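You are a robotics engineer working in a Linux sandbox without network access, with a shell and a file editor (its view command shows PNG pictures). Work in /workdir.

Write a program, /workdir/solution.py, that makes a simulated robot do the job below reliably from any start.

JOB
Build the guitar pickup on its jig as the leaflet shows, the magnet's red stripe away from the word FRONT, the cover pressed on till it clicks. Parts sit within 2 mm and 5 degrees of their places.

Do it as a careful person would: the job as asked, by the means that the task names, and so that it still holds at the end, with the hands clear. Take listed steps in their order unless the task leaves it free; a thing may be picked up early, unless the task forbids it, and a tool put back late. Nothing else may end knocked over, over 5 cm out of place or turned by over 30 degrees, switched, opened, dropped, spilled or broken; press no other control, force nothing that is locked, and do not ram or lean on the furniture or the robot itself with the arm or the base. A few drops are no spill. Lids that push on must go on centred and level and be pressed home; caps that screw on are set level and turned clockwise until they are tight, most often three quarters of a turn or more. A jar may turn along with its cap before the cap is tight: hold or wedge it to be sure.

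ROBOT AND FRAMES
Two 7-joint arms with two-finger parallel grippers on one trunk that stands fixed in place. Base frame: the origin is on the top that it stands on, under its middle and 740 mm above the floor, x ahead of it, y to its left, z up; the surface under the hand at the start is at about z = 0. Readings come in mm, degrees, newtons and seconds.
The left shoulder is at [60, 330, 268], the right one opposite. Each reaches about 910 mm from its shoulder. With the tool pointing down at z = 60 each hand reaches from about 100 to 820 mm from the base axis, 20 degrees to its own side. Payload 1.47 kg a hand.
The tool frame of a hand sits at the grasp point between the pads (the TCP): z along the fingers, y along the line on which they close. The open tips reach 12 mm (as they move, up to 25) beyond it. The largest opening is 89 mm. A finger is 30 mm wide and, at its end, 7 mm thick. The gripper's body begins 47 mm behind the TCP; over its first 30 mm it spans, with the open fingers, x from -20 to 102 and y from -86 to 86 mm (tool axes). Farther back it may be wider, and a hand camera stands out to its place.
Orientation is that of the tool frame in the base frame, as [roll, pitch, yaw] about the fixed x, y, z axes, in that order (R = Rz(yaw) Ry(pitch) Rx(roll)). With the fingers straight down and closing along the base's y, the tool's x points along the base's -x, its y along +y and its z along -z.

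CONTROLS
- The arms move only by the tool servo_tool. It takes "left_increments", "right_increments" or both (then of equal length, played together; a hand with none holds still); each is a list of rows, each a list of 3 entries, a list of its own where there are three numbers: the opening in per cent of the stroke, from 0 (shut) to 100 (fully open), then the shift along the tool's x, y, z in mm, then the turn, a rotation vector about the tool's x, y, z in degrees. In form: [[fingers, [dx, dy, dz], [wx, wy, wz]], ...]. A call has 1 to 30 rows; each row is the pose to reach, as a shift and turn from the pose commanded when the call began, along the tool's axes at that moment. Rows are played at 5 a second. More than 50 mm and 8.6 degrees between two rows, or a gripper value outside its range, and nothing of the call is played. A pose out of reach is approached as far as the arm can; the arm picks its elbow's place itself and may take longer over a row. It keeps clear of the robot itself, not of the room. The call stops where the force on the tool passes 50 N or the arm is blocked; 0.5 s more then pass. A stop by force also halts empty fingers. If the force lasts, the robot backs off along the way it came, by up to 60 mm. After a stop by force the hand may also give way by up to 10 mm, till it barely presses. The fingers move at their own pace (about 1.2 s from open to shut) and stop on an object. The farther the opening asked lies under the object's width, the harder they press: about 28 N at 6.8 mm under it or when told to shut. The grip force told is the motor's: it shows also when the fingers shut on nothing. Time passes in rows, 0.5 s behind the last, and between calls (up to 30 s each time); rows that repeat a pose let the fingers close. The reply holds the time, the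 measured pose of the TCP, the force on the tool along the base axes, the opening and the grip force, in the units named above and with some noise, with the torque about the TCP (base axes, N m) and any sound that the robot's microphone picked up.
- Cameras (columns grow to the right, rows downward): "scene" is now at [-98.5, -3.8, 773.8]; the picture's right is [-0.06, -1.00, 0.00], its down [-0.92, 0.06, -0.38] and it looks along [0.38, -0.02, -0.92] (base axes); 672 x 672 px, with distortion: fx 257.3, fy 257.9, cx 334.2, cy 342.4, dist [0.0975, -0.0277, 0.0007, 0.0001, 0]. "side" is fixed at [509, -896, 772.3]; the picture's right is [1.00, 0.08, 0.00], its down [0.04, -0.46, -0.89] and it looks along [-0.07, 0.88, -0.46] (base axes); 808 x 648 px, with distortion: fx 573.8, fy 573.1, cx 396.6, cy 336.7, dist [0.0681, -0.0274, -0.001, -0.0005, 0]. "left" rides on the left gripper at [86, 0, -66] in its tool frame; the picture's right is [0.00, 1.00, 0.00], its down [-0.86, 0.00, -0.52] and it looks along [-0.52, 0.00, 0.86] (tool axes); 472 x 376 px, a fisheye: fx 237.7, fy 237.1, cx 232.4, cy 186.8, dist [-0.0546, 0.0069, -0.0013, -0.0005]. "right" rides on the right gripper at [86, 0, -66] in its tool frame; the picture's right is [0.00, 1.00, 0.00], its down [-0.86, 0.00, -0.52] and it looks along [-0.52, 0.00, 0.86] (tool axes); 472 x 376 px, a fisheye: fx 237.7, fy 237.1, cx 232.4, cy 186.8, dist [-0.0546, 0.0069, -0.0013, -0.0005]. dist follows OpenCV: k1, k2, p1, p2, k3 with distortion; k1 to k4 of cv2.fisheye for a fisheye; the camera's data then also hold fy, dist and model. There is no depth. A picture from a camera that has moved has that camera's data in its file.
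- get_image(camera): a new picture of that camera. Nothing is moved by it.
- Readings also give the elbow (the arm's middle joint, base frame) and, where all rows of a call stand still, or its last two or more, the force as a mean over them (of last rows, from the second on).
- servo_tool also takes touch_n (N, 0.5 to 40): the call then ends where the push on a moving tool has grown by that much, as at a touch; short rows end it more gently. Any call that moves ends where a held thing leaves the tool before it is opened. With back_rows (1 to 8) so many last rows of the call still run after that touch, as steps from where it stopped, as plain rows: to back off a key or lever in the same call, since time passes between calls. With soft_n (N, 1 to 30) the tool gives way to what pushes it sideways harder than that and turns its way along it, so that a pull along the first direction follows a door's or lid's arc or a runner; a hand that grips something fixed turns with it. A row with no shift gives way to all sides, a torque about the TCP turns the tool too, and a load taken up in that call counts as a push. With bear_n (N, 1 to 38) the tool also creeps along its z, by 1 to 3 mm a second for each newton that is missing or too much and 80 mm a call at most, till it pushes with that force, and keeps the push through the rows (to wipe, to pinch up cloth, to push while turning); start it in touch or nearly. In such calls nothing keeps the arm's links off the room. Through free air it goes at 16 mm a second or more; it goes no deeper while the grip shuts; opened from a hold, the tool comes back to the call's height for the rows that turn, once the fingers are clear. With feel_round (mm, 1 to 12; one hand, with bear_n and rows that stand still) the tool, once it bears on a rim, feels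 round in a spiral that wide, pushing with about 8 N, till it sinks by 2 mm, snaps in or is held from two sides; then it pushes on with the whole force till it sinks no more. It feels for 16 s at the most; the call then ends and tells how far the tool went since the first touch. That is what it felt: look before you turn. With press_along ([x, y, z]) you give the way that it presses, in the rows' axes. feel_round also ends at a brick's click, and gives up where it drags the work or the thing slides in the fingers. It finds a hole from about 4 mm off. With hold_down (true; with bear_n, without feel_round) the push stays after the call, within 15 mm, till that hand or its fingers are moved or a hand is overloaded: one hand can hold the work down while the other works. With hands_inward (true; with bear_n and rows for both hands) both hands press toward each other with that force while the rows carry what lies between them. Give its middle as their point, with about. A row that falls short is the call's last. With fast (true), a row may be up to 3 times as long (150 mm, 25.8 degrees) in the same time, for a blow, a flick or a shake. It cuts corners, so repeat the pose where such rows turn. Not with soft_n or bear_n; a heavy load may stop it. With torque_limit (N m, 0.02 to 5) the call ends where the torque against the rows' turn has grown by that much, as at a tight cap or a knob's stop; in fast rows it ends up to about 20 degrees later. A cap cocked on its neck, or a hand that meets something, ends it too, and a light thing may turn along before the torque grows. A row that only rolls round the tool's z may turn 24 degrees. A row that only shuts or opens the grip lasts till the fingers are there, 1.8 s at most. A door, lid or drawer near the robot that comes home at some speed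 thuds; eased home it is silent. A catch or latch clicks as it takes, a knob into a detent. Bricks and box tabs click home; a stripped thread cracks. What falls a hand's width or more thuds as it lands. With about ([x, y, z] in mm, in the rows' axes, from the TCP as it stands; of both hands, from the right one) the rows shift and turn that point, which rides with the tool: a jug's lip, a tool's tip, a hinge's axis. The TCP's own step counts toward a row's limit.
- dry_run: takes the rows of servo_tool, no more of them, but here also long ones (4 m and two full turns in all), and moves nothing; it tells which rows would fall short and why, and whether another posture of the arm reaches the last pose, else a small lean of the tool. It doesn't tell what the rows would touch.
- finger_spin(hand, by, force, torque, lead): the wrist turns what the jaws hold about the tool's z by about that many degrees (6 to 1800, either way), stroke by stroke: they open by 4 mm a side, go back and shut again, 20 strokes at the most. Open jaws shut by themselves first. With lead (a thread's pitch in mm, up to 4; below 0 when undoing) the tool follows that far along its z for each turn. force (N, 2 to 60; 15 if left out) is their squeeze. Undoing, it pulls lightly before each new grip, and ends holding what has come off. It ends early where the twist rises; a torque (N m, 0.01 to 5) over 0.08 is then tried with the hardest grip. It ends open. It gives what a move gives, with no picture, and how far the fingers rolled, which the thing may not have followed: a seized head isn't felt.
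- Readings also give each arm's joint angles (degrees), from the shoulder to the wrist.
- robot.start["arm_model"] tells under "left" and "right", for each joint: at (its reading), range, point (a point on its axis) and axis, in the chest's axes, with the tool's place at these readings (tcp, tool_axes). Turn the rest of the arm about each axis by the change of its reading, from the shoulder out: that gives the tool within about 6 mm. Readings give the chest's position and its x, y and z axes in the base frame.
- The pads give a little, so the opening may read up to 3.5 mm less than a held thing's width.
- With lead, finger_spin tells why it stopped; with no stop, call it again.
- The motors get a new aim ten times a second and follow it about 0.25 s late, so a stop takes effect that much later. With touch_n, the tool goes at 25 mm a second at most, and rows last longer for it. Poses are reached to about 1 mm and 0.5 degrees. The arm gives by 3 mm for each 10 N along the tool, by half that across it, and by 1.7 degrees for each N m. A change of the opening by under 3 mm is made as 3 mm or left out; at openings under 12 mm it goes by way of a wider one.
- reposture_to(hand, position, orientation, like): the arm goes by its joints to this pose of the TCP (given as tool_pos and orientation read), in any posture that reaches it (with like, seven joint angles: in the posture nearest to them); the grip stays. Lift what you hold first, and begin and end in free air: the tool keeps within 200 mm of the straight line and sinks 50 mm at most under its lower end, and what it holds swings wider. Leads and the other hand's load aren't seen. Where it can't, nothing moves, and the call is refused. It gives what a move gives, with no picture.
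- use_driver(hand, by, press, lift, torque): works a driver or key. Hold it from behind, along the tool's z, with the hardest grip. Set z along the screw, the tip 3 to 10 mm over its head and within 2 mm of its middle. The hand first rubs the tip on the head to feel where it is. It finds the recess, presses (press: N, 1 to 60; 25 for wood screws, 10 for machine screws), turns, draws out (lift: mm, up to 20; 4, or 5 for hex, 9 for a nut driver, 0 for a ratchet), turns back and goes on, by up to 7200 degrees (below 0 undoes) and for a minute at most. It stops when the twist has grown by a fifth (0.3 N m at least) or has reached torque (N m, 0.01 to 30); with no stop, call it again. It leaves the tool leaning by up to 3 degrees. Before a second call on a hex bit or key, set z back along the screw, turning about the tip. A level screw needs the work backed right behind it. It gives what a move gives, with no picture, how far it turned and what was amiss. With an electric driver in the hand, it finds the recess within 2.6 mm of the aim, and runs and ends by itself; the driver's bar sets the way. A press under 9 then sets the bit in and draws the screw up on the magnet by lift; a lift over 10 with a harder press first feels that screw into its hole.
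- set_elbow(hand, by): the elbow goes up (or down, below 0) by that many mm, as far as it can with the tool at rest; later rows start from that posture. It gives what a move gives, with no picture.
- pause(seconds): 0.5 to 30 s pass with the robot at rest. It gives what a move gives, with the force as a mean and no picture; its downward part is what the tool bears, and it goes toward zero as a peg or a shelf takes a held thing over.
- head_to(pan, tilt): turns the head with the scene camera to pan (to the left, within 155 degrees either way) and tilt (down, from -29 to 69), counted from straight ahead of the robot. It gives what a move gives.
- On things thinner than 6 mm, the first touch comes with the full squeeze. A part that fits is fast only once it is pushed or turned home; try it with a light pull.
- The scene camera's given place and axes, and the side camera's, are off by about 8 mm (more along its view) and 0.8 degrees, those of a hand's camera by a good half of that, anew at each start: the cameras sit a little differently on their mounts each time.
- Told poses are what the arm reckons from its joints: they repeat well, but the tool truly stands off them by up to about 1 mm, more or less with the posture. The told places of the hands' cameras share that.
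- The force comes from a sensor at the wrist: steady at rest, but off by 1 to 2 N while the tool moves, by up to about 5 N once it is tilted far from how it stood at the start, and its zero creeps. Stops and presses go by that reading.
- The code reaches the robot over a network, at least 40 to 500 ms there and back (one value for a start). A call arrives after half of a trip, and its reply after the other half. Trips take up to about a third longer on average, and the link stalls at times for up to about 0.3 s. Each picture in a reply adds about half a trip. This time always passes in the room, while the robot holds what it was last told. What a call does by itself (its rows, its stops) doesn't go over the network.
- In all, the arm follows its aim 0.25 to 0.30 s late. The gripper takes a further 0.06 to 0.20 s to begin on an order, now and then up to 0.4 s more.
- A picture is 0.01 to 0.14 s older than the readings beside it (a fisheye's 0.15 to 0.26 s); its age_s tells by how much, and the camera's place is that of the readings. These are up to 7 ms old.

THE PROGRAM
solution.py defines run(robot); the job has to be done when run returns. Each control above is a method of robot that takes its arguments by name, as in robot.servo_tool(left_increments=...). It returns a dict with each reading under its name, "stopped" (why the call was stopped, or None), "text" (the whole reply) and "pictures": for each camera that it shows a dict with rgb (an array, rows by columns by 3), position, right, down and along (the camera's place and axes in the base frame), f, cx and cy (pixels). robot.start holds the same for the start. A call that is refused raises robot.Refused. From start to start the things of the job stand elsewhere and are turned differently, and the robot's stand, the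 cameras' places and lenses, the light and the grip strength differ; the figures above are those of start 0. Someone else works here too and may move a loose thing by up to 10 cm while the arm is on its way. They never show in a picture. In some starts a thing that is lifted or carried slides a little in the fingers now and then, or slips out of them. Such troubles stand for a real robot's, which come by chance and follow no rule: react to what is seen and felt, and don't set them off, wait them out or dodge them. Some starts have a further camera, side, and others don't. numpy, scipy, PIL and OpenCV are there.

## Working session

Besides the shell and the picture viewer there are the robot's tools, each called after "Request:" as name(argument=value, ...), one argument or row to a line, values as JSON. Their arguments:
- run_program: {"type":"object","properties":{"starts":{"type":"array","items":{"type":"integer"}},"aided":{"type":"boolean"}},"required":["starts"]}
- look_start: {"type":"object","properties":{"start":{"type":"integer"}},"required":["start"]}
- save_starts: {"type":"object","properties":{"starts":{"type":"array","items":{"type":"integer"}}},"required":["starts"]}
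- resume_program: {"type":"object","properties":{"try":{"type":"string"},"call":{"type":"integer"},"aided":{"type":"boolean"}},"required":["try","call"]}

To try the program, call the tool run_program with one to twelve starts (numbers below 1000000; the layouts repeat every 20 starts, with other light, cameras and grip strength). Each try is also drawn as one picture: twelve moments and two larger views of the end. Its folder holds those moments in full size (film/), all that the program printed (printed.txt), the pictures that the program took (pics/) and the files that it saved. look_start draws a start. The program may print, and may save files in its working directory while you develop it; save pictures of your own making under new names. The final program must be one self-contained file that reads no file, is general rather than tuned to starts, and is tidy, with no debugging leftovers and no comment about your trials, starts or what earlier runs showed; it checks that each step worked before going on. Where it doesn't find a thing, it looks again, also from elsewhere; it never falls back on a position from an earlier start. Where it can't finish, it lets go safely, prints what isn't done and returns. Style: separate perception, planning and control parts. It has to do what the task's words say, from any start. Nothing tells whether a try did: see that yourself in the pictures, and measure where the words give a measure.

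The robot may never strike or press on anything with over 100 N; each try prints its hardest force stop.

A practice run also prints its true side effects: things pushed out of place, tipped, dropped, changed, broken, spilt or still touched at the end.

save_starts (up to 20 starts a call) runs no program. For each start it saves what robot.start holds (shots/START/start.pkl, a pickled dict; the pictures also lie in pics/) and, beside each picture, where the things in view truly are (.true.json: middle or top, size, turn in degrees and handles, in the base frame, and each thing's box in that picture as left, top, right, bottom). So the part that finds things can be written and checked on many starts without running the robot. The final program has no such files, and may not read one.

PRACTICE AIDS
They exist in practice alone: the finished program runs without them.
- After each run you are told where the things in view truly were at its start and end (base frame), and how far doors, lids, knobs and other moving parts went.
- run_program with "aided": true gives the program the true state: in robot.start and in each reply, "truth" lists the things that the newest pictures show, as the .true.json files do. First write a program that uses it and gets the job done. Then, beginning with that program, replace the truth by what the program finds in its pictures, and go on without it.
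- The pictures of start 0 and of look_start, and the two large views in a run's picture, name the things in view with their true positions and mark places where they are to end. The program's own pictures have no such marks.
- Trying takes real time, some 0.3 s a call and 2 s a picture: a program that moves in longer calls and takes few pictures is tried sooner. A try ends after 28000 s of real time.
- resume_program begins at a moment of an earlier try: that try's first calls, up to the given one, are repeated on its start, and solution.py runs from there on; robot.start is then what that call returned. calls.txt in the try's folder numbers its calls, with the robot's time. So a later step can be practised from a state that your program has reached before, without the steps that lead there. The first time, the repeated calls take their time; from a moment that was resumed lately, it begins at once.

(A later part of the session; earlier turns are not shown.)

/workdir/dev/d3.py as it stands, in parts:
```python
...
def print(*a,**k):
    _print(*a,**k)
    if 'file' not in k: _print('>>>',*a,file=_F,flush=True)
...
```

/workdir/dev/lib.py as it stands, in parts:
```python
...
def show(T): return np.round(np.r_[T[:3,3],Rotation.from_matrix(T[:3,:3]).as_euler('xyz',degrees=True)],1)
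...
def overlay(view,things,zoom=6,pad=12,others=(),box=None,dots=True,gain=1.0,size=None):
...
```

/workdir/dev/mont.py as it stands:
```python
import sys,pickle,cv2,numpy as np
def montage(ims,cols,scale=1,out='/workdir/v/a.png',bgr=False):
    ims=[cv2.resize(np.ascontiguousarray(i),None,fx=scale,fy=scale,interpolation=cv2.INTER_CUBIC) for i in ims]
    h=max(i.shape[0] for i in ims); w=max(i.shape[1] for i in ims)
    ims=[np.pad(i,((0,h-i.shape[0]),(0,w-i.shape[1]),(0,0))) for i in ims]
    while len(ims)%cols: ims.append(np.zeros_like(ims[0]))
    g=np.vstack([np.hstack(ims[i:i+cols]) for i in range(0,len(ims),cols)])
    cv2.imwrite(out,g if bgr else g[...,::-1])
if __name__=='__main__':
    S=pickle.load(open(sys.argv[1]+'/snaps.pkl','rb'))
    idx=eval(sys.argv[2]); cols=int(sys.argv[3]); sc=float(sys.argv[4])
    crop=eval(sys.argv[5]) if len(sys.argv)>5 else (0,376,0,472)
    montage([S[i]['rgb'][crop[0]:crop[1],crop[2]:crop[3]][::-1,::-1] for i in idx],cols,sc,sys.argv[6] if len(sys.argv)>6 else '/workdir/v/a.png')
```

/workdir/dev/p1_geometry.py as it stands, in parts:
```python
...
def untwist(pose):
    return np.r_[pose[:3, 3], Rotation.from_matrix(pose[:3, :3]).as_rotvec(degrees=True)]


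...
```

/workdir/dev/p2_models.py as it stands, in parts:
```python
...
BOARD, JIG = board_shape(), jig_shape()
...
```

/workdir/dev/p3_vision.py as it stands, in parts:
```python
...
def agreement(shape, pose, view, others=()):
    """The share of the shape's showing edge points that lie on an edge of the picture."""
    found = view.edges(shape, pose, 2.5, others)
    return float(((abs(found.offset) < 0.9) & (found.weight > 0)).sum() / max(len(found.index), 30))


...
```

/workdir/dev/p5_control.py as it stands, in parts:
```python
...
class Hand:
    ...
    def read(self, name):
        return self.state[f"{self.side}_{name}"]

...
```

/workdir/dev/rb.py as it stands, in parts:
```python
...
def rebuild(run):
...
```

Request:
run_program(
  starts=[110,111,112,113,114,115,116,117,118,119],
)

```text
start 110: the program ran to its end; ended at 520 s after 359 calls; force stops 0; side effects: none; picture: runs/041_start110/film.png
truly, at the start (base frame, mm): pickup baseplate middle [174.0, 37.0, 16.0], turned -24.0 degrees; bar magnet middle [340.0, 130.0, 20.0], turned 90.0 degrees; black coil bobbin middle [436.0, -181.0, 6.0], turned 171.0 degrees; cream coil bobbin middle [180.0, -44.0, 12.0], turned -115.0 degrees; pickup cover middle [302.0, -196.0, 19.0], turned -76.0 degrees; guitar pickup leaflet middle [579.0, -15.0, 133.0], turned -91.0 degrees; pickup jig middle [295.0, -10.0, 22.0], turned -90.0 degrees; pickup work board middle [295.0, -10.0, 9.0], turned -90.0 degrees; yellow pedal lead middle [314.0, -473.0, 4.0]; yellow patch plug middle [205.0, -452.0, 7.0], turned -90.0 degrees; blue pedal lead middle [314.0, 453.0, 4.0]; yellow patch plug middle [205.0, -494.0, 7.0], turned -90.0 degrees
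truly, at the end (base frame, mm): pickup baseplate middle [295.0, -10.0, 38.0], turned -90.0 degrees; bar magnet middle [295.0, -10.0, 39.0], turned -90.0 degrees; black coil bobbin middle [287.0, -10.0, 47.0], turned -90.0 degrees; cream coil bobbin middle [303.0, -10.0, 47.0], turned 90.0 degrees; pickup cover middle [295.0, -10.0, 45.0], turned -89.0 degrees; blue pedal lead middle [314.0, 453.0, 4.0]; yellow pedal lead middle [314.0, -473.0, 4.0]; yellow patch plug middle [205.0, -452.0, 7.0], turned -90.0 degrees; blue patch plug middle [205.0, 432.0, 7.0], turned -90.0 degrees; blue patch plug middle [205.0, 474.0, 7.0], turned -90.0 degrees; yellow patch plug middle [205.0, -494.0, 7.0], turned -90.0 degrees; red pedal lead middle [314.0, 537.0, 4.0]; red patch plug middle [205.0, 516.0, 7.0], turned -90.0 degrees; green patch plug middle [205.0, -536.0, 7.0], turned -90.0 degrees; green pedal lead middle [314.0, -557.0, 4.0]; red patch plug middle [205.0, 558.0, 7.0], turned -90.0 degrees
The pickup is built, and its cover has clicked.

start 111: the program ran to its end; ended at 11688 s after 3666 calls; force stops 0; side effects: none; picture: runs/041_start111/film.png
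truly, at the start (base frame, mm): pickup baseplate middle [188.0, 73.0, 16.0], turned -127.0 degrees; bar magnet middle [340.0, 130.0, 20.0], turned 90.0 degrees; black coil bobbin middle [451.0, 34.0, 6.0], turned -158.0 degrees; cream coil bobbin middle [157.0, 215.0, 6.0], turned -89.0 degrees; pickup cover middle [293.0, -150.0, 19.0], turned -90.0 degrees; guitar pickup leaflet middle [596.0, 22.0, 133.0], turned -91.0 degrees; pickup jig middle [295.0, -10.0, 22.0], turned -90.0 degrees; pickup work board middle [295.0, -10.0, 9.0], turned -90.0 degrees; blue pedal lead middle [314.0, 453.0, 4.0]; blue patch plug middle [205.0, 432.0, 7.0], turned -90.0 degrees; blue patch plug middle [205.0, 474.0, 7.0], turned -90.0 degrees; red pedal lead middle [314.0, 537.0, 4.0]; red patch plug middle [205.0, 516.0, 7.0], turned -90.0 degrees; drum pad set volume knob middle [811.0, -270.0, 84.0], turned to 0.0 degrees (shut 0.0, open 270.0); yellow pedal lead middle [314.0, -473.0, 4.0]
truly, at the end (base frame, mm): pickup baseplate middle [361.0, -11.0, 22.0], turned 88.0 degrees; bar magnet middle [364.0, -11.0, 14.0], turned -92.0 degrees; black coil bobbin middle [379.0, -11.0, 15.0], turned -90.0 degrees; cream coil bobbin middle [307.0, -11.0, 41.0], turned -90.0 degrees; pickup cover middle [300.0, -11.0, 39.0], turned -90.0 degrees; blue pedal lead middle [314.0, 453.0, 4.0]; yellow pedal lead middle [314.0, -473.0, 4.0]; blue patch plug middle [205.0, 432.0, 7.0], turned -90.0 degrees; yellow patch plug middle [205.0, -452.0, 7.0], turned -90.0 degrees; blue patch plug middle [205.0, 474.0, 7.0], turned -90.0 degrees; yellow patch plug middle [205.0, -494.0, 7.0], turned -90.0 degrees; red pedal lead middle [314.0, 537.0, 4.0]; red patch plug middle [205.0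, 516.0, 7.0], turned -90.0 degrees; green pedal lead middle [314.0, -557.0, 4.0]; green patch plug middle [205.0, -536.0, 7.0], turned -90.0 degrees; red patch plug middle [205.0, 558.0, 7.0], turned -90.0 degrees
truly, parts that move: drum pad set volume knob turns from 0 (shut) to 270 (open) degrees: 0 at the start, 0 to 0 on the way, 0 at the end
Trying again: the baseplate does not go in.
Trying again: the baseplate does not go in.
Trying again: the baseplate does not go in.
Trying again: the fingers missed the magnet.
Trying again: the cream bobbin does not go in.
Trying again: the fingers missed the cream bobbin.
Trying again: the cream bobbin does not go in.
Trying again: a part that was fitted is out of its place.
Trying again: the magnet is not to be seen.
Trying again: the fingers missed the magnet.
Trying again: the magnet has been moved.
Trying again: the fingers missed the magnet.
Trying again: the fingers missed the magnet.
Trying again: the fingers missed the magnet.
Trying again: the fingers missed the magnet.
Trying again: the baseplate does not go in.
Trying again: the baseplate does not go in.
Trying again: the baseplate does not sit right.
Trying again: the fingers missed the magnet.
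Trying again: the black bobbin does not go in.
Trying again: the black bobbin does not go in.
Trying again: the black bobbin does not go in.
Trying again: the black bobbin does not sit right.
Trying again: the cream bobbin has been moved.
Trying again: the cover does not sit right.
Trying again: the cover cannot be made out.
Trying again: the cover is not to be seen.
Trying again: the cover cannot be made out.
Trying again: the cover cannot be made out.
Trying again: the cover is not to be seen.
Trying again: the cover is not to be seen.
Trying again: the cover is not to be seen.
Trying again: the cover is not to be seen.
Trying again: the cover cannot be made out.
Trying again: the cover cannot be made out.
Trying again: the cover cannot be made out.
Trying again: the cover cannot be made out.
Trying again: the cover cannot be made out.
Trying again: the cover cannot be made out.
Trying again: the cover cannot be made out.
Trying again: the cover cannot be made out.
Trying again: the cover is not to be seen.
Trying again: the cover cannot be made out.
Trying again: the cover cannot be made out.
Trying again: the cover is not to be seen.
Trying again: the cover is not to be seen.
Trying again: the cover cannot be made out.
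Trying again: the cover cannot be made out.
Gave up, as the cover could not be fitted. Not done: the cover is not fitted, the cover is not pressed home.

start 112: the program ran to its end; ended at 676 s after 407 calls; force stops 0; side effects: none; picture: runs/041_start112/film.png
truly, at the start (base frame, mm): pickup baseplate middle [111.0, -11.0, 11.0], turned -91.0 degrees; bar magnet middle [290.0, 180.0, 20.0], turned 90.0 degrees; black coil bobbin middle [383.0, -37.0, 6.0], turned -67.0 degrees; cream coil bobbin middle [118.0, -150.0, 6.0], turned -110.0 degrees; pickup cover middle [248.0, -112.0, 19.0], turned -43.0 degrees; guitar pickup leaflet middle [525.0, 130.0, 133.0], turned -92.0 degrees; pickup jig middle [245.0, 40.0, 22.0], turned -90.0 degrees; pickup work board middle [245.0, 40.0, 9.0], turned -90.0 degrees; yellow pedal lead middle [264.0, -423.0, 4.0]; drum pad set volume knob middle [761.0, -220.0, 84.0], turned to 0.0 degrees (shut 0.0, open 270.0); yellow patch plug middle [155.0, -402.0, 7.0], turned -90.0 degrees; green pedal lead middle [264.0, -507.0, 4.0]; yellow patch plug middle [155.0, -444.0, 7.0], turned -90.0 degrees
truly, at the end (base frame, mm): pickup baseplate middle [245.0, 40.0, 38.0], turned -90.0 degrees; bar magnet middle [245.0, 41.0, 39.0], turned -90.0 degrees; black coil bobbin middle [237.0, 40.0, 47.0], turned 90.0 degrees; cream coil bobbin middle [253.0, 41.0, 47.0], turned 90.0 degrees; pickup cover middle [245.0, 40.0, 45.0], turned 90.0 degrees; yellow pedal lead middle [264.0, -423.0, 4.0]; green pedal lead middle [264.0, -507.0, 4.0]; blue pedal lead middle [264.0, 503.0, 4.0]; yellow patch plug middle [155.0, -402.0, 7.0], turned -90.0 degrees; yellow patch plug middle [155.0, -444.0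, 7.0], turned -90.0 degrees; green patch plug middle [155.0, -486.0, 7.0], turned -90.0 degrees; green patch plug middle [155.0, -528.0, 7.0], turned -90.0 degrees; red pedal lead middle [264.0, 587.0, 4.0]; red patch plug middle [155.0, 608.0, 7.0], turned -90.0 degrees; guitar pickup leaflet middle [525.0, 130.0, 133.0], turned -92.0 degrees
truly, parts that move: drum pad set volume knob turns from 0 (shut) to 270 (open) degrees: 0 at the start, 0 to 0 on the way, 0 at the end
Trying again: the right hand did not get through (stopped in row 7 (right hand): the held thing left the tool; the commanded pose is now the measured one).
The pickup is built, and its cover has clicked.

start 113: the program ran to its end; ended at 501 s after 332 calls; force stops 0; side effects: none; picture: runs/041_start113/film.png
truly, at the start (base frame, mm): pickup baseplate middle [145.0, 38.0, 16.0], turned -38.0 degrees; bar magnet middle [290.0, 180.0, 20.0], turned 90.0 degrees; black coil bobbin middle [316.0, -150.0, 15.0], turned 84.0 degrees; cream coil bobbin middle [120.0, -72.0, 11.0], turned -41.0 degrees; pickup cover middle [252.0, -153.0, 19.0], turned -116.0 degrees; guitar pickup leaflet middle [516.0, 34.0, 133.0], turned -96.0 degrees; pickup jig middle [245.0, 40.0, 22.0], turned -90.0 degrees; pickup work board middle [245.0, 40.0, 9.0], turned -90.0 degrees; yellow pedal lead middle [264.0, -423.0, 4.0]; drum pad set volume knob middle [761.0, -220.0, 84.0], turned to 0.0 degrees (shut 0.0, open 270.0); yellow patch plug middle [155.0, -402.0, 7.0], turned -90.0 degrees; green pedal lead middle [264.0, -507.0, 4.0]; yellow patch plug middle [155.0, -444.0, 7.0], turned -90.0 degrees
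truly, at the end (base frame, mm): pickup baseplate middle [245.0, 39.0, 38.0], turned -90.0 degrees; black coil bobbin middle [238.0, 39.0, 47.0], turned 90.0 degrees; cream coil bobbin middle [253.0, 39.0, 47.0], turned -90.0 degrees; pickup cover middle [245.0, 39.0, 45.0], turned -90.0 degrees; yellow pedal lead middle [264.0, -423.0, 4.0]; blue pedal lead middle [264.0, 503.0, 4.0]; green pedal lead middle [264.0, -507.0, 4.0]; yellow patch plug middle [155.0, -402.0, 7.0], turned -90.0 degrees; yellow patch plug middle [155.0, -444.0, 7.0], turned -90.0 degrees; blue patch plug middle [155.0, 482.0, 7.0], turned -90.0 degrees; green patch plug middle [155.0, -486.0, 7.0], turned -90.0 degrees; blue patch plug middle [155.0, 524.0, 7.0], turned -90.0 degrees; green patch plug middle [155.0, -528.0, 7.0], turned -90.0 degrees; red pedal lead middle [264.0, 587.0, 4.0]; red patch plug middle [155.0, 566.0, 7.0], turned -90.0 degrees; red patch plug middle [155.0, 608.0, 7.0], turned -90.0 degrees
truly, parts that move: drum pad set volume knob turns from 0 (shut) to 270 (open) degrees: 0 at the start, 0 to 0 on the way, 0 at the end
The pickup is built, and its cover has clicked.

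start 114: the program ran to its end; ended at 707 s after 375 calls; force stops 0; side effects: none; picture: runs/041_start114/film.png
truly, at the start (base frame, mm): pickup baseplate middle [87.0, 71.0, 16.0], turned 22.0 degrees; bar magnet middle [240.0, 180.0, 20.0], turned 90.0 degrees; black coil bobbin middle [355.0, -38.0, 6.0], turned -110.0 degrees; cream coil bobbin middle [145.0, -133.0, 15.0], turned -107.0 degrees; pickup cover middle [193.0, -100.0, 19.0], turned -90.0 degrees; guitar pickup leaflet middle [493.0, -16.0, 133.0], turned -89.0 degrees; drum pad set volume knob middle [711.0, -220.0, 84.0], turned to 0.0 degrees (shut 0.0, open 270.0); drum pad set power switch middle [706.0, -370.0, 90.0], turned to -0.0 degrees (shut 0.0, open 36.0); pickup jig middle [195.0, 40.0, 22.0], turned -90.0 degrees; pickup work board middle [195.0, 40.0, 9.0], turned -90.0 degrees; yellow pedal lead middle [214.0, -423.0, 4.0]
truly, at the end (base frame, mm): pickup baseplate middle [195.0, 40.0, 38.0], turned -90.0 degrees; bar magnet middle [195.0, 40.0, 39.0], turned -90.0 degrees; black coil bobbin middle [187.0, 40.0, 47.0], turned -90.0 degrees; cream coil bobbin middle [203.0, 40.0, 47.0], turned 90.0 degrees; pickup cover middle [195.0, 40.0, 45.0], turned -90.0 degrees; yellow pedal lead middle [214.0, -423.0, 4.0]; blue pedal lead middle [214.0, 503.0, 4.0]; green pedal lead middle [214.0, -507.0, 4.0]; yellow patch plug middle [105.0, -402.0, 7.0], turned -90.0 degrees; yellow patch plug middle [105.0, -444.0, 7.0], turned -90.0 degrees; red pedal lead middle [214.0, 587.0, 4.0]; blue patch plug middle [105.0, 482.0, 7.0], turned -90.0 degrees; green patch plug middle [105.0, -486.0, 7.0], turned -90.0 degrees; blue patch plug middle [105.0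, 524.0, 7.0], turned -90.0 degrees; green patch plug middle [105.0, -528.0, 7.0], turned -90.0 degrees; red patch plug middle [105.0, 566.0, 7.0], turned -90.0 degrees
truly, parts that move: drum pad set volume knob turns from 0 (shut) to 270 (open) degrees: 0 at the start, 0 to 0 on the way, 0 at the end; drum pad set power switch turns from 0 (shut) to 36 (open) degrees: -0 at the start, -0 to -0 on the way, -0 at the end
Trying again: the baseplate did not come up.
The pickup is built, and its cover has clicked.

start 115: the program ran to its end; ended at 426 s after 324 calls; force stops 0; side effects: none; picture: runs/041_start115/film.png
truly, at the start (base frame, mm): pickup baseplate middle [161.0, 25.0, 16.0], turned -33.0 degrees; bar magnet middle [340.0, 130.0, 20.0], turned 90.0 degrees; black coil bobbin middle [456.0, -62.0, 6.0], turned -176.0 degrees; cream coil bobbin middle [209.0, -82.0, 15.0], turned 106.0 degrees; pickup cover middle [305.0, -188.0, 19.0], turned 26.0 degrees; pickup jig middle [295.0, -10.0, 22.0], turned -90.0 degrees; pickup work board middle [295.0, -10.0, 9.0], turned -90.0 degrees; guitar pickup leaflet middle [605.0, -36.0, 133.0], turned -92.0 degrees; yellow pedal lead middle [314.0, -473.0, 4.0]; yellow patch plug middle [205.0, -452.0, 7.0], turned -90.0 degrees
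truly, at the end (base frame, mm): pickup baseplate middle [295.0, -10.0, 38.0], turned -90.0 degrees; bar magnet middle [295.0, -10.0, 39.0], turned -90.0 degrees; black coil bobbin middle [287.0, -10.0, 47.0], turned -90.0 degrees; cream coil bobbin middle [303.0, -10.0, 47.0], turned 90.0 degrees; pickup cover middle [295.0, -10.0, 45.0], turned -90.0 degrees; blue pedal lead middle [314.0, 453.0, 4.0]; yellow pedal lead middle [314.0, -473.0, 4.0]; blue patch plug middle [205.0, 432.0, 7.0], turned -90.0 degrees; yellow patch plug middle [205.0, -452.0, 7.0], turned -90.0 degrees; blue patch plug middle [205.0, 474.0, 7.0], turned -90.0 degrees; yellow patch plug middle [205.0, -494.0, 7.0], turned -90.0 degrees; red pedal lead middle [314.0, 537.0, 4.0]; red patch plug middle [205.0, 516.0, 7.0], turned -90.0 degrees; green patch plug middle [205.0, -536.0, 7.0], turned -90.0 degrees; green pedal lead middle [314.0, -557.0, 4.0]; red patch plug middle [205.0, 558.0, 7.0], turned -90.0 degrees
truly, parts that move: drum pad set volume knob turns from 0 (shut) to 270 (open) degrees: 0 at the start, 0 to 0 on the way, 0 at the end
The pickup is built, and its cover has clicked.

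start 116: the program ran to its end; ended at 699 s after 380 calls; force stops 0; side effects: none; picture: runs/041_start116/film.png
truly, at the start (base frame, mm): pickup baseplate middle [161.0, 232.0, 11.0], turned 63.0 degrees; bar magnet middle [340.0, 180.0, 20.0], turned 90.0 degrees; black coil bobbin middle [454.0, -50.0, 6.0], turned -133.0 degrees; cream coil bobbin middle [157.0, -154.0, 6.0], turned 118.0 degrees; pickup cover middle [285.0, -153.0, 19.0], turned 6.0 degrees; guitar pickup leaflet middle [604.0, -11.0, 133.0], turned -91.0 degrees; pickup jig middle [295.0, 40.0, 22.0], turned -90.0 degrees; pickup work board middle [295.0, 40.0, 9.0], turned -90.0 degrees
truly, at the end (base frame, mm): pickup baseplate middle [295.0, 40.0, 38.0], turned 90.0 degrees; bar magnet middle [295.0, 39.0, 39.0], turned -90.0 degrees; black coil bobbin middle [287.0, 40.0, 47.0], turned -90.0 degrees; cream coil bobbin middle [303.0, 40.0, 47.0], turned -90.0 degrees; pickup cover middle [295.0, 40.0, 45.0], turned -90.0 degrees; yellow pedal lead middle [314.0, -423.0, 4.0]; yellow patch plug middle [205.0, -402.0, 7.0], turned -90.0 degrees; yellow patch plug middle [205.0, -444.0, 7.0], turned -90.0 degrees; blue pedal lead middle [314.0, 503.0, 4.0]; green pedal lead middle [314.0, -507.0, 4.0]; blue patch plug middle [205.0, 482.0, 7.0], turned -90.0 degrees; green patch plug middle [205.0, -486.0, 7.0], turned -90.0 degrees; blue patch plug middle [205.0, 524.0, 7.0], turned -90.0 degrees; green patch plug middle [205.0, -528.0, 7.0], turned -90.0 degrees; red patch plug middle [205.0, 566.0, 7.0], turned -90.0 degrees; red pedal lead middle [314.0, 587.0, 4.0]
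truly, parts that move: drum pad set volume knob turns from 0 (shut) to 270 (open) degrees: 0 at the start, 0 to 0 on the way, 0 at the end
Trying again: the right hand did not get through (stopped in row 8 (right hand): the held thing left the tool; the commanded pose is now the measured one).
The pickup is built, and its cover has clicked.

start 117: the program ran to its end; ended at 7077 s after 1696 calls; force stops 0; side effects: none; picture: runs/041_start117/film.png
truly, at the start (base frame, mm): pickup baseplate middle [270.0, 139.0, 20.0], turned 179.0 degrees; bar magnet middle [340.0, 180.0, 20.0], turned 90.0 degrees; black coil bobbin middle [421.0, -154.0, 11.0], turned 45.0 degrees; cream coil bobbin middle [200.0, 72.0, 15.0], turned -169.0 degrees; pickup cover middle [293.0, -100.0, 19.0], turned -90.0 degrees; guitar pickup leaflet middle [580.0, 98.0, 133.0], turned -89.0 degrees; pickup jig middle [295.0, 40.0, 22.0], turned -90.0 degrees; pickup work board middle [295.0, 40.0, 9.0], turned -90.0 degrees; yellow pedal lead middle [314.0, -423.0, 4.0]; yellow patch plug middle [205.0, -402.0, 7.0], turned -90.0 degrees; drum pad set volume knob middle [811.0, -220.0, 84.0], turned to 0.0 degrees (shut 0.0, open 270.0); yellow patch plug middle [205.0, -444.0, 7.0], turned -90.0 degrees; green pedal lead middle [314.0, -507.0, 4.0]
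truly, at the end (base frame, mm): pickup baseplate middle [295.0, 40.0, 38.0], turned -90.0 degrees; bar magnet middle [295.0, 40.0, 39.0], turned -90.0 degrees; black coil bobbin middle [422.0, -154.0, 11.0], turned 46.0 degrees; cream coil bobbin middle [200.0, 72.0, 15.0], turned -169.0 degrees; pickup cover middle [293.0, -100.0, 19.0], turned -90.0 degrees; yellow pedal lead middle [314.0, -423.0, 4.0]; yellow patch plug middle [205.0, -402.0, 7.0], turned -90.0 degrees; yellow patch plug middle [205.0, -444.0, 7.0], turned -90.0 degrees; blue pedal lead middle [314.0, 503.0, 4.0]; green pedal lead middle [314.0, -507.0, 4.0]; blue patch plug middle [205.0, 482.0, 7.0], turned -90.0 degrees; green patch plug middle [205.0, -486.0, 7.0], turned -90.0 degrees; blue patch plug middle [205.0, 524.0, 7.0], turned -90.0 degrees; green patch plug middle [205.0, -528.0, 7.0], turned -90.0 degrees; red patch plug middle [205.0, 566.0, 7.0], turned -90.0 degrees; red pedal lead middle [314.0, 587.0, 4.0]
truly, parts that move: drum pad set volume knob turns from 0 (shut) to 270 (open) degrees: 0 at the start, 0 to 0 on the way, 0 at the end; drum pad set power switch turns from 0 (shut) to 36 (open) degrees: -0 at the start, -0 to -0 on the way, -0 at the end
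Trying again: the black bobbin is not to be seen.
Trying again: the black bobbin cannot be made out.
Trying again: the black bobbin cannot be made out.
Trying again: the black bobbin cannot be made out.
Trying again: the black bobbin cannot be made out.
Trying again: the black bobbin cannot be made out.
Trying again: the black bobbin is not to be seen.
Trying again: the black bobbin cannot be made out.
Trying again: the black bobbin cannot be made out.
Trying again: the black bobbin cannot be made out.
Trying again: the black bobbin cannot be made out.
Trying again: the black bobbin cannot be made out.
Trying again: the black bobbin cannot be made out.
Trying again: the black bobbin cannot be made out.
Trying again: the black bobbin cannot be made out.
Trying again: the black bobbin cannot be made out.
Trying again: the black bobbin cannot be made out.
Trying again: the black bobbin cannot be made out.
Trying again: the black bobbin cannot be made out.
Trying again: the black bobbin cannot be made out.
Trying again: the black bobbin cannot be made out.
Trying again: the black bobbin cannot be made out.
Trying again: the black bobbin cannot be made out.
Trying again: the black bobbin cannot be made out.
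Gave up, as the black bobbin could not be fitted. Not done: the black bobbin is not fitted, the cream bobbin is not fitted, the cover is not fitted, the cover is not pressed home.

start 118: the program ran to its end; ended at 494 s after 327 calls; force stops 0; side effects: none; picture: runs/041_start118/film.png
truly, at the start (base frame, mm): pickup baseplate middle [220.0, -69.0, 20.0], turned 174.0 degrees; bar magnet middle [340.0, 230.0, 20.0], turned 90.0 degrees; black coil bobbin middle [404.0, 213.0, 15.0], turned -1.0 degrees; cream coil bobbin middle [161.0, 219.0, 6.0], turned -98.0 degrees; pickup cover middle [317.0, -100.0, 19.0], turned 145.0 degrees; guitar pickup leaflet middle [593.0, 94.0, 133.0], turned -85.0 degrees; blue pedal lead middle [314.0, 553.0, 4.0]; pickup jig middle [295.0, 90.0, 22.0], turned -90.0 degrees; pickup work board middle [295.0, 90.0, 9.0], turned -90.0 degrees; blue patch plug middle [205.0, 532.0, 7.0], turned -90.0 degrees; blue patch plug middle [205.0, 574.0, 7.0], turned -90.0 degrees; red pedal lead middle [314.0, 637.0, 4.0]; red patch plug middle [205.0, 616.0, 7.0], turned -90.0 degrees
truly, at the end (base frame, mm): pickup baseplate middle [295.0, 90.0, 38.0], turned 90.0 degrees; bar magnet middle [295.0, 90.0, 39.0], turned -90.0 degrees; black coil bobbin middle [287.0, 89.0, 47.0], turned -90.0 degrees; cream coil bobbin middle [303.0, 89.0, 47.0], turned -90.0 degrees; pickup cover middle [295.0, 90.0, 45.0], turned 90.0 degrees; green pedal lead middle [314.0, -457.0, 4.0]; yellow pedal lead middle [314.0, -373.0, 4.0]; green patch plug middle [205.0, -436.0, 7.0], turned -90.0 degrees; yellow patch plug middle [205.0, -394.0, 7.0], turned -90.0 degrees; green patch plug middle [205.0, -478.0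, 7.0], turned -90.0 degrees; yellow patch plug middle [205.0, -352.0, 7.0], turned -90.0 degrees; blue patch plug middle [205.0, 532.0, 7.0], turned -90.0 degrees; blue pedal lead middle [314.0, 553.0, 4.0]; blue patch plug middle [205.0, 574.0, 7.0], turned -90.0 degrees; red patch plug middle [205.0, 616.0, 7.0], turned -90.0 degrees; red pedal lead middle [314.0, 637.0, 4.0]
Trying again: the left hand did not get through (stopped in row 13 (left hand): the held thing left the tool; the commanded pose is now the measured one).
The pickup is built, and its cover has clicked.

start 119: the program ran to its end; ended at 470 s after 314 calls; force stops 0; side effects: none; picture: runs/041_start119/film.png
truly, at the start (base frame, mm): pickup baseplate middle [157.0, 96.0, 11.0], turned -85.0 degrees; bar magnet middle [340.0, 130.0, 20.0], turned 90.0 degrees; black coil bobbin middle [446.0, 56.0, 6.0], turned 145.0 degrees; cream coil bobbin middle [201.0, -10.0, 15.0], turned -123.0 degrees; pickup cover middle [293.0, -150.0, 19.0], turned -90.0 degrees; guitar pickup leaflet middle [600.0, 64.0, 133.0], turned -90.0 degrees; pickup jig middle [295.0, -10.0, 22.0], turned -90.0 degrees; pickup work board middle [295.0, -10.0, 9.0], turned -90.0 degrees; blue pedal lead middle [314.0, 453.0, 4.0]; blue patch plug middle [205.0, 432.0, 7.0], turned -90.0 degrees; red pedal lead middle [314.0, 537.0, 4.0]; blue patch plug middle [205.0, 474.0, 7.0], turned -90.0 degrees; drum pad set volume knob middle [811.0, -270.0, 84.0], turned to 0.0 degrees (shut 0.0, open 270.0)
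truly, at the end (base frame, mm): pickup baseplate middle [295.0, -10.0, 38.0], turned -90.0 degrees; bar magnet middle [295.0, -10.0, 39.0], turned -90.0 degrees; black coil bobbin middle [288.0, -10.0, 47.0], turned 90.0 degrees; cream coil bobbin middle [303.0, -10.0, 47.0], turned 90.0 degrees; pickup cover middle [295.0, -10.0, 45.0], turned -90.0 degrees; blue pedal lead middle [314.0, 453.0, 4.0]; yellow pedal lead middle [314.0, -473.0, 4.0]; yellow patch plug middle [205.0, -452.0, 7.0], turned -90.0 degrees; blue patch plug middle [205.0, 432.0, 7.0], turned -90.0 degrees; blue patch plug middle [205.0, 474.0, 7.0], turned -90.0 degrees; yellow patch plug middle [205.0, -494.0, 7.0], turned -90.0 degrees; red pedal lead middle [314.0, 537.0, 4.0]; red patch plug middle [205.0, 516.0, 7.0], turned -90.0 degrees; green patch plug middle [205.0, -536.0, 7.0], turned -90.0 degrees; green pedal lead middle [314.0, -557.0, 4.0]; red patch plug middle [205.0, 558.0, 7.0], turned -90.0 degrees
truly, parts that move: drum pad set volume knob turns from 0 (shut) to 270 (open) degrees: 0 at the start, 0 to 0 on the way, 0 at the end
The pickup is built, and its cover has clicked.
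```

```bash
cd /workdir; ls runs | tail -12; ls runs/041_start111 runs/041_start117; ls runs/041_start111/pics | wc -l; ls runs/041_start117/pics | wc -l; cat dev/rb.py; cat dev/lib.py; df -h /workdir | tail -1
```

```text
040_start78
040_start79
041_start110
041_start111
041_start112
041_start113
041_start114
041_start115
041_start116
041_start117
041_start118
041_start119
runs/041_start111:
calls.txt
film
film.png
pics
printed.txt
solution.py

runs/041_start117:
calls.txt
film
film.png
pics
printed.txt
solution.py
1730
1052
# rebuilds views + scene from the pictures of an unlogged run
exec(open('/workdir/dev/lg.py').read())
import json
from PIL import Image
def rebuild(run):
    d=glob.glob(f'/workdir/runs/{run}*')[0]+'/pics/'
    def pic(f):
        j=json.load(open(f[:-3]+'json')); j['rgb']=np.array(Image.open(f).convert('RGB')); return j
    mount=frame(Rotation.from_matrix(np.column_stack([[0,1,0],[-0.856,0,-0.517],[-0.517,0,0.856]])).as_matrix(),CAMERA)
    eyes={s:Eye(mount.copy()) for s in ('left','right')}
    V={}
    for f in sorted(glob.glob(d+'*.png')):
        n,s=os.path.basename(f)[:-4].split('_')
        if int(n) and s in eyes:
            p=pic(f); v=View(p,eyes[s],camera_pose(p)@inv(mount),FULL_OPENING); v.side=s; v.id=int(n); V[int(n)]=v
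    L=list(V.values()); over=L[:2]
    S=Scene(); S.jig=find_jig(over)
    for v in over: v.balance(board_grey(v,S.jig))
    S.sight_room(over); wide=[]
    for k,o in enumerate(over):
        vs=[o]+L[2+6*k:8+6*k]
        told=calibrate(JIG,S.jig.copy(),vs)
        if k==0: S.move_jig(twist(*told[:2,3],BOARD_TOP,rz=heading(told)))
        o.eye.shift=twist(*(S.jig-told)[:3,3]); wide+=[v for v in vs if v.tool[2,3]>150]
    S.sight_room(wide)
    for part in (MAGNET,COVER,CREAM,BASEPLATE,BLACK): S.seek(part,wide)
    return V,S
ARMS={'left':Arm([60,330]),'right':Arm([60,-330])}
import sys,pickle,os,glob,time
for _f in os.environ.get('PARTS','p1_geometry p2_models p3_vision p3b_search p4_planning').split():
    exec(compile(open(f'/workdir/dev/{_f}.py').read(),f'/workdir/dev/{_f}.py','exec'))
sys.path.insert(0,'/workdir/dev')
from mont import montage
np.set_printoptions(suppress=True,precision=2,linewidth=200)
def show(T): return np.round(np.r_[T[:3,3],Rotation.from_matrix(T[:3,:3]).as_euler('xyz',degrees=True)],1)
SETS={int(p.split('start')[1].split('/')[0])%20:p for p in sorted(glob.glob('/workdir/runs/01[2-8]*/data.pkl'))}
NAMES={'baseplate':'pickup baseplate','magnet':'bar magnet','black':'black coil bobbin','cream':'cream coil bobbin','cover':'pickup cover'}
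def load(k):
    D=pickle.load(open(SETS[k],'rb')); D['eyes']={s:Eye(next(inv(q['tool'])@camera_pose(q) for q in D['shots'] if q['side']==s)) for s in ('left','right')}
    D['views']=[View(s,D['eyes'][s['side']],s['tool'],s['opening']) for s in D['shots']]
    for v,s in zip(D['views'],D['shots']): v.tag,v.side,v.truth=s['tag'],s['side'],{t['name']:t for t in s['truth']}
    D['true']={t['name']:t for t in D['truth']}
    return D
def overlay(view,things,zoom=6,pad=12,others=(),box=None,dots=True,gain=1.0,size=None):
    pts=[view.outline(s,p,[o for o in [*things,*others] if o[0] is not s or o[1] is not p])[1] for s,p in things]
    allp=np.vstack(pts+[view.project(things[0][1][None,:3,3])])
    if box is None:
        lo=np.maximum(allp.min(0)-pad,0).astype(int); hi=(allp.max(0)+pad).astype(int)
    else: lo,hi=np.array(box[:2]),np.array(box[2:])
    lo=np.minimum(lo,[460,364]); hi=np.maximum(hi,lo+4)
    im=np.clip(255*(view.image[lo[1]:hi[1],lo[0]:hi[0]]/255)**(1/gain),0,255).astype(np.uint8)
    if size: zoom=size/max(im.shape[:2])
    im=cv2.resize(im,None,fx=zoom,fy=zoom,interpolation=cv2.INTER_CUBIC)
    if dots:
      for k,p in enumerate(pts):
        for q in p:
            cv2.circle(im,tuple(np.round(((q-lo+0.5)*zoom-0.5)*16).astype(int)),14,[(0,255,0),(255,0,255),(0,255,255),(255,255,0),(255,0,0)][k%5],-1,cv2.LINE_AA,4)
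    return np.ascontiguousarray(im[::-1,::-1])
def loadcal(k):
    D=load(k); cal=pickle.load(open('/workdir/dev/cal.pkl','rb'))[k]
    J=cal['right'][0]; J=twist(*J[:2,3],BOARD_TOP,rz=heading(J))
    for s in cal:
        D['eyes'][s].mount=cal[s][1]; D['eyes'][s].shift=twist(*(J-cal[s][0])[:3,3])
    D['jig']=J
    return D
SH=dict(baseplate=baseplate_shape(),magnet=magnet_shape(),black=bobbin_shape('black'),cream=bobbin_shape('cream'),cover=cover_shape())
def loadfull(k):
    D=loadcal(k); J=D['jig']
    for v in D['views'][:2]: v.eye.grey=board_grey(v,J)
    D['wide']=[v for v in D['views'] if v.tag=='over' or v.tool[2,3]>150]
    D['board']=find_board(D['wide'],J); D['sup']=[(BOARD,D['board']),(JIG,J)]
    return D
/dev/vda        252G  9.0G   73G  12% /
```

View /workdir/runs/041_start111/film.png

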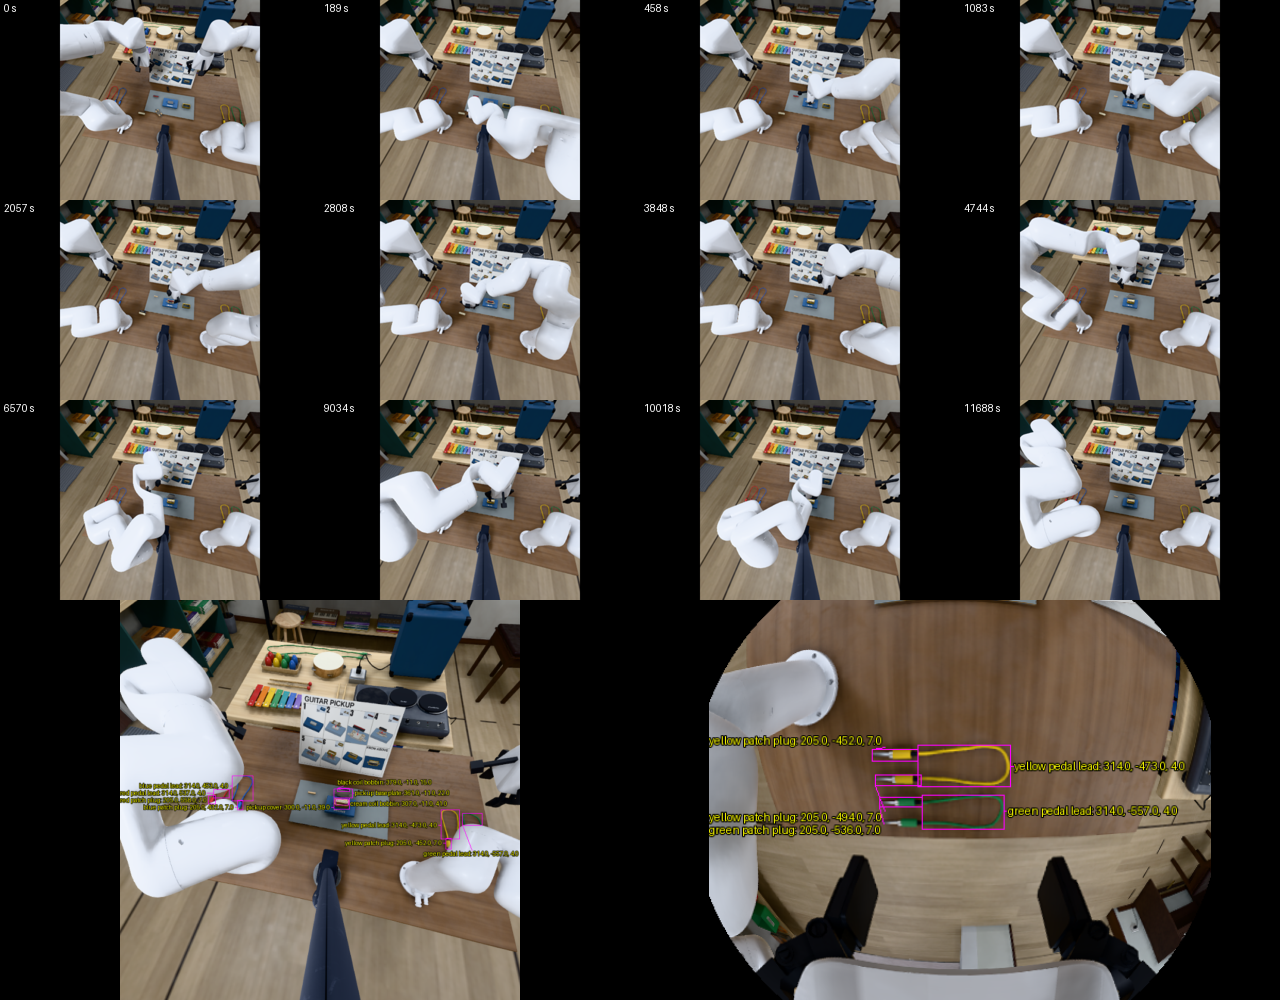

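View /workdir/runs/041_start117/film.png

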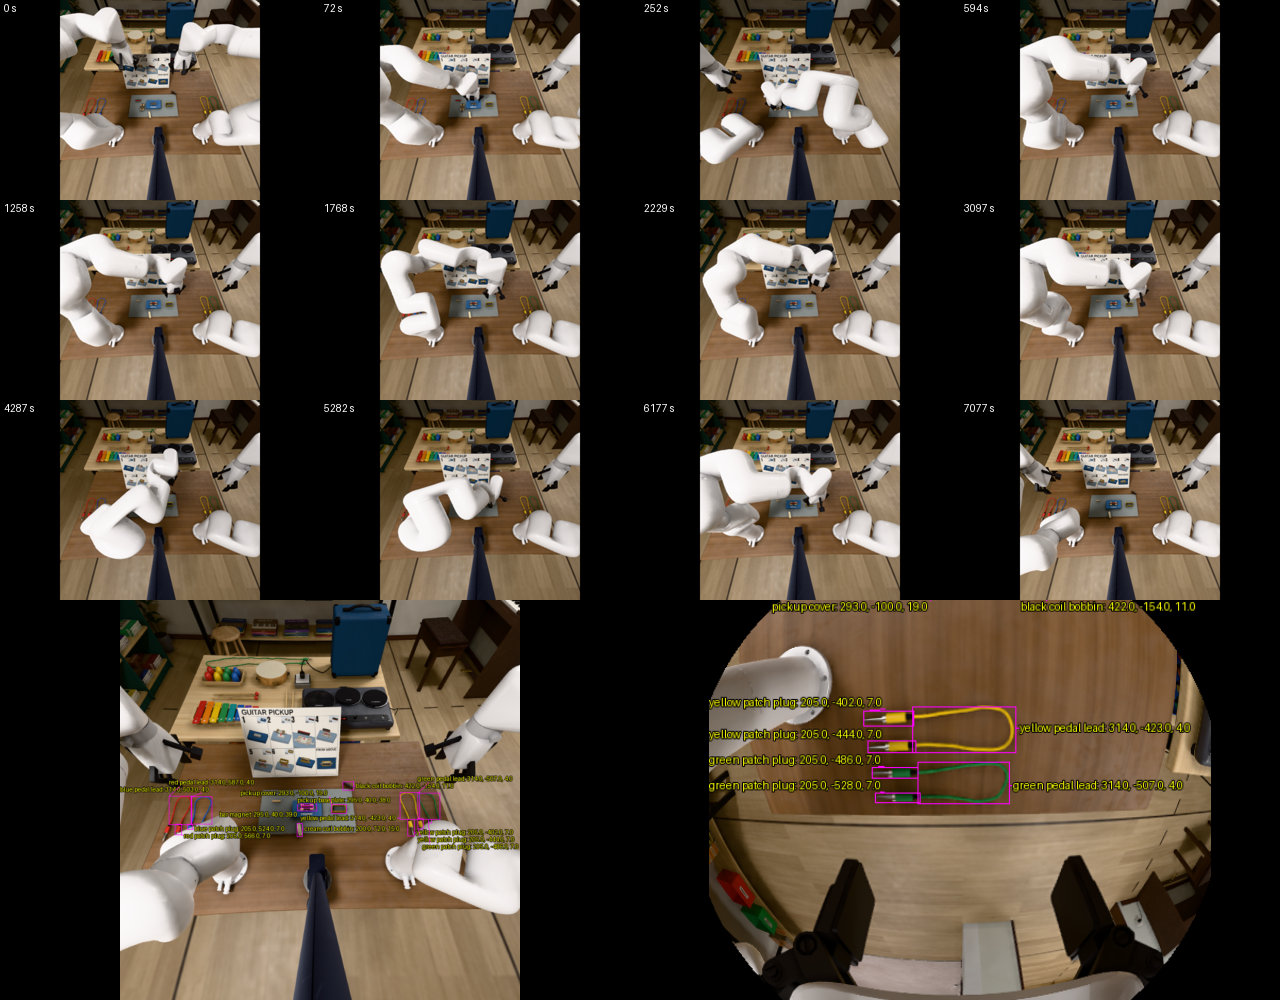

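```bash
cd /workdir/dev; export OMP_NUM_THREADS=1 OPENBLAS_NUM_THREADS=1
sed -i 's/^def rebuild(run):/def rebuild(run,upto=200):/; s/if int(n) and s in eyes:/if 0<int(n)<=upto and s in eyes:/' rb.py
cat > u1.py <<'E'
exec(open('/workdir/dev/rb.py').read())
V,S=rebuild('041_start111',60)
print(show(S.jig),show(S.board),{p.name:show(v) for p,v in S.loose.items()})
for s in ('right','left'):
    v=[v for v in V.values() if v.side==s][0]; print(s,show(v.eye.mount),untwist(v.eye.shift),v.eye.grey)
for k,v in V.items():
    if k<45: print(k,v.side,show(v.tool),round(agreement(JIG,S.jig,v),2))
montage([overlay(V[k],[(JIG,S.jig)],size=380) for k in list(V)[:16]],4)
E
python u1.py; head -c 3000 ../runs/041_start111/calls.txt; ls ../runs/041_start111/pics | head -40 | tr '\n' ' '
```

```text
[295.8  -8.8   9.    0.    0.  -90. ] [295.7  -8.7  -0.    0.    0.  -90. ] {'magnet': array([340.7, 131.2,  16.6,   2. ,   0.3,  90. ]), 'cover': array([ 294.2, -148.7,    9.2,   -0.2,    0.4,  -89.9]), 'cream bobbin': array([157. , 217. ,  10.8, 175.3,   0.3, -89.5]), 'baseplate': array([189.6,  75.3,   5.4,   0.9,  -7.4,  53.2]), 'black bobbin': array([ 451.6,   35.7,    0. ,   -1.3,   -0. , -158.3])}
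right [ 97.    0.5 -72.9 -30.8  -0.7  89.8] [0. 0. 0. 0. 0. 0.] [126.31 138.76 146.17]
left [ 89.8  -7.7 -70.1 -30.9   0.3  90.1] [0. 1. 0. 0. 0. 0.] [121.63 131.63 140.39]
7 right [ 219.9 -149.   229.6  179.8   -0.1  179.8] 0.99
8 left [ 219.2  152.   231.3 -179.9   -0.   180. ] 0.99
22 right [ 289.8   -3.    81.9  179.9    0.  -171.5] 0.99
26 right [299.1  -0.8 190.1 179.9   0.6 143.8] 0.98
29 right [ 297.9    8.5   81.1 -179.9    0.1   98.8] 1.0
33 right [ 309.2    0.8   81.  -179.8   -0.2    8.9] 0.95
36 right [ 300.1   -1.6  189.7 -179.9    0.   -36.2] 0.89
40 right [ 301.4  -11.4   81.2 -179.9   -0.1  -81. ] 0.89
1 3.4 s servo_tool
2 6.8 s servo_tool
3 9.9 s servo_tool
4 13.1 s servo_tool
5 13.4 s get_image
6 13.9 s get_image
7 14.9 s dry_run
8 18.6 s servo_tool
9 19.0 s dry_run
10 21.5 s servo_tool
11 24.4 s servo_tool
12 27.3 s servo_tool
13 29.0 s servo_tool
14 31.9 s servo_tool
15 32.2 s dry_run
16 33.7 s servo_tool
17 34.1 s get_image
18 34.6 s dry_run
19 36.9 s servo_tool
20 37.3 s get_image
21 37.8 s dry_run
22 40.3 s servo_tool
23 40.6 s get_image
24 41.2 s dry_run
25 44.9 s servo_tool
26 45.3 s get_image
27 45.8 s dry_run
28 48.3 s servo_tool
29 48.6 s get_image
30 49.2 s dry_run
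31 51.6 s servo_tool
32 52.0 s get_image
33 52.8 s dry_run
34 57.5 s servo_tool
35 59.6 s servo_tool
36 60.0 s dry_run
37 63.9 s servo_tool
38 66.8 s servo_tool
39 69.8 s servo_tool
40 71.4 s servo_tool
41 74.3 s servo_tool
42 74.7 s dry_run
43 76.2 s servo_tool
44 76.5 s get_image
45 77.1 s dry_run
46 79.6 s servo_tool
47 79.9 s get_image
48 80.5 s dry_run
49 83.0 s servo_tool
50 83.3 s get_image
51 83.9 s dry_run
52 87.6 s servo_tool
53 87.9 s get_image
54 88.5 s dry_run
55 90.8 s servo_tool
56 91.1 s get_image
57 91.7 s dry_run
58 94.2 s servo_tool
59 94.5 s get_image
60 118.7 s dry_run
61 121.0 s servo_tool
62 121.4 s get_image
63 122.0 s dry_run
64 125.3 s servo_tool
65 125.7 s get_image
66 131.0 s dry_run
67 132.9 s servo_tool
68 133.2 s get_image
69 133.8 s dry_run
70 138.5 s servo_tool
71 140.2 s servo_tool
72 140.6 s get_image
73 149.3 s dry_run
74 153.0 s servo_tool
75 153.4 s dry_run
76 157.7 s servo_tool
77 161.4 s servo_tool
78 163.8 s servo_tool
79 164.2 s get_image
80 164.9 s dry_run
81 167.2 s servo_tool
82 170.9 s servo_tool
83 173.2 s servo_tool
84 173.5 s get_image
85 179.1 s dry_run
86 179.4 s dry_run
87 182.1 s servo_tool
88 185.4 s servo_tool
89 185.8 s get_image
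90 188.9 s servo_tool
91 190.0 s servo_tool
92 191.1 s servo_tool
93 192.2 s servo_tool
94 194.5 s servo_tool
95 194.9 s get_image
96 198.0 s servo_tool
97 198.3 s dry_run
98 202.1 s servo_tool
99 202.4 s get_image
100 204.8 s servo_tool
101 205.9 s servo_tool
102 207.0 s servo_tool
103 208.1 s servo_tool
104 209.2 s servo_tool
105 210.9 s servo_tool
106 211.2 s get_image
107 213.6 s servo_tool
108 214.7 s servo_tool
109 215.8 s servo_tool
110 216.9 s servo_tool
111 218.0 s servo_tool
112 219.1 s servo_tool
113 220.8 s servo_tool
114 221.1 s get_image
115 223.5 s servo_tool
116 224.6 s servo_tool
117 225.7 s servo_tool
118 226.9 s servo_tool
119 228.0 s servo_tool
120 229.1 s servo_tool
121 230.8 s servo_tool
122 231.1 s get_image
123 233.5 s servo_tool
124 234.6 s servo_tool
125 235.7 s servo_tool
126 236.8 s servo_tool
127 237.9 s servo_tool
128 239.6 s servo_tool
129 239.9 s get_image
130 242.2 s servo_tool
131 243.3 s servo_tool
132 244.4 s servo_tool
133 245.5 s servo_tool
134 246.6 s servo_tool
135 247.7 s servo_tool
136 249.4 s servo_tool
137 249.7 s get_image
138 252.0 s servo_tool
139 253.1 s servo_tool
140 254.2 s servo_tool
141 255.3 s servo_tool
142 256.4 s servo_tool
143 257.5 000_left.json 000_left.png 000_right.json 000_right.png 000_scene.json 000_scene.png 000_side.json 000_side.png 007_right.json 007_right.png 008_left.json 008_left.png 022_right.json 022_right.png 026_right.json 026_right.png 029_right.json 029_right.png 033_right.json 033_right.png 036_right.json 036_right.png 040_right.json 040_right.png 056_left.json 056_left.png 059_left.json 059_left.png 063_left.json 063_left.png 066_left.json 066_left.png 070_left.json 070_left.png 074_left.json 074_left.png 078_left.json 078_left.png 082_left.json 082_left.png 
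```

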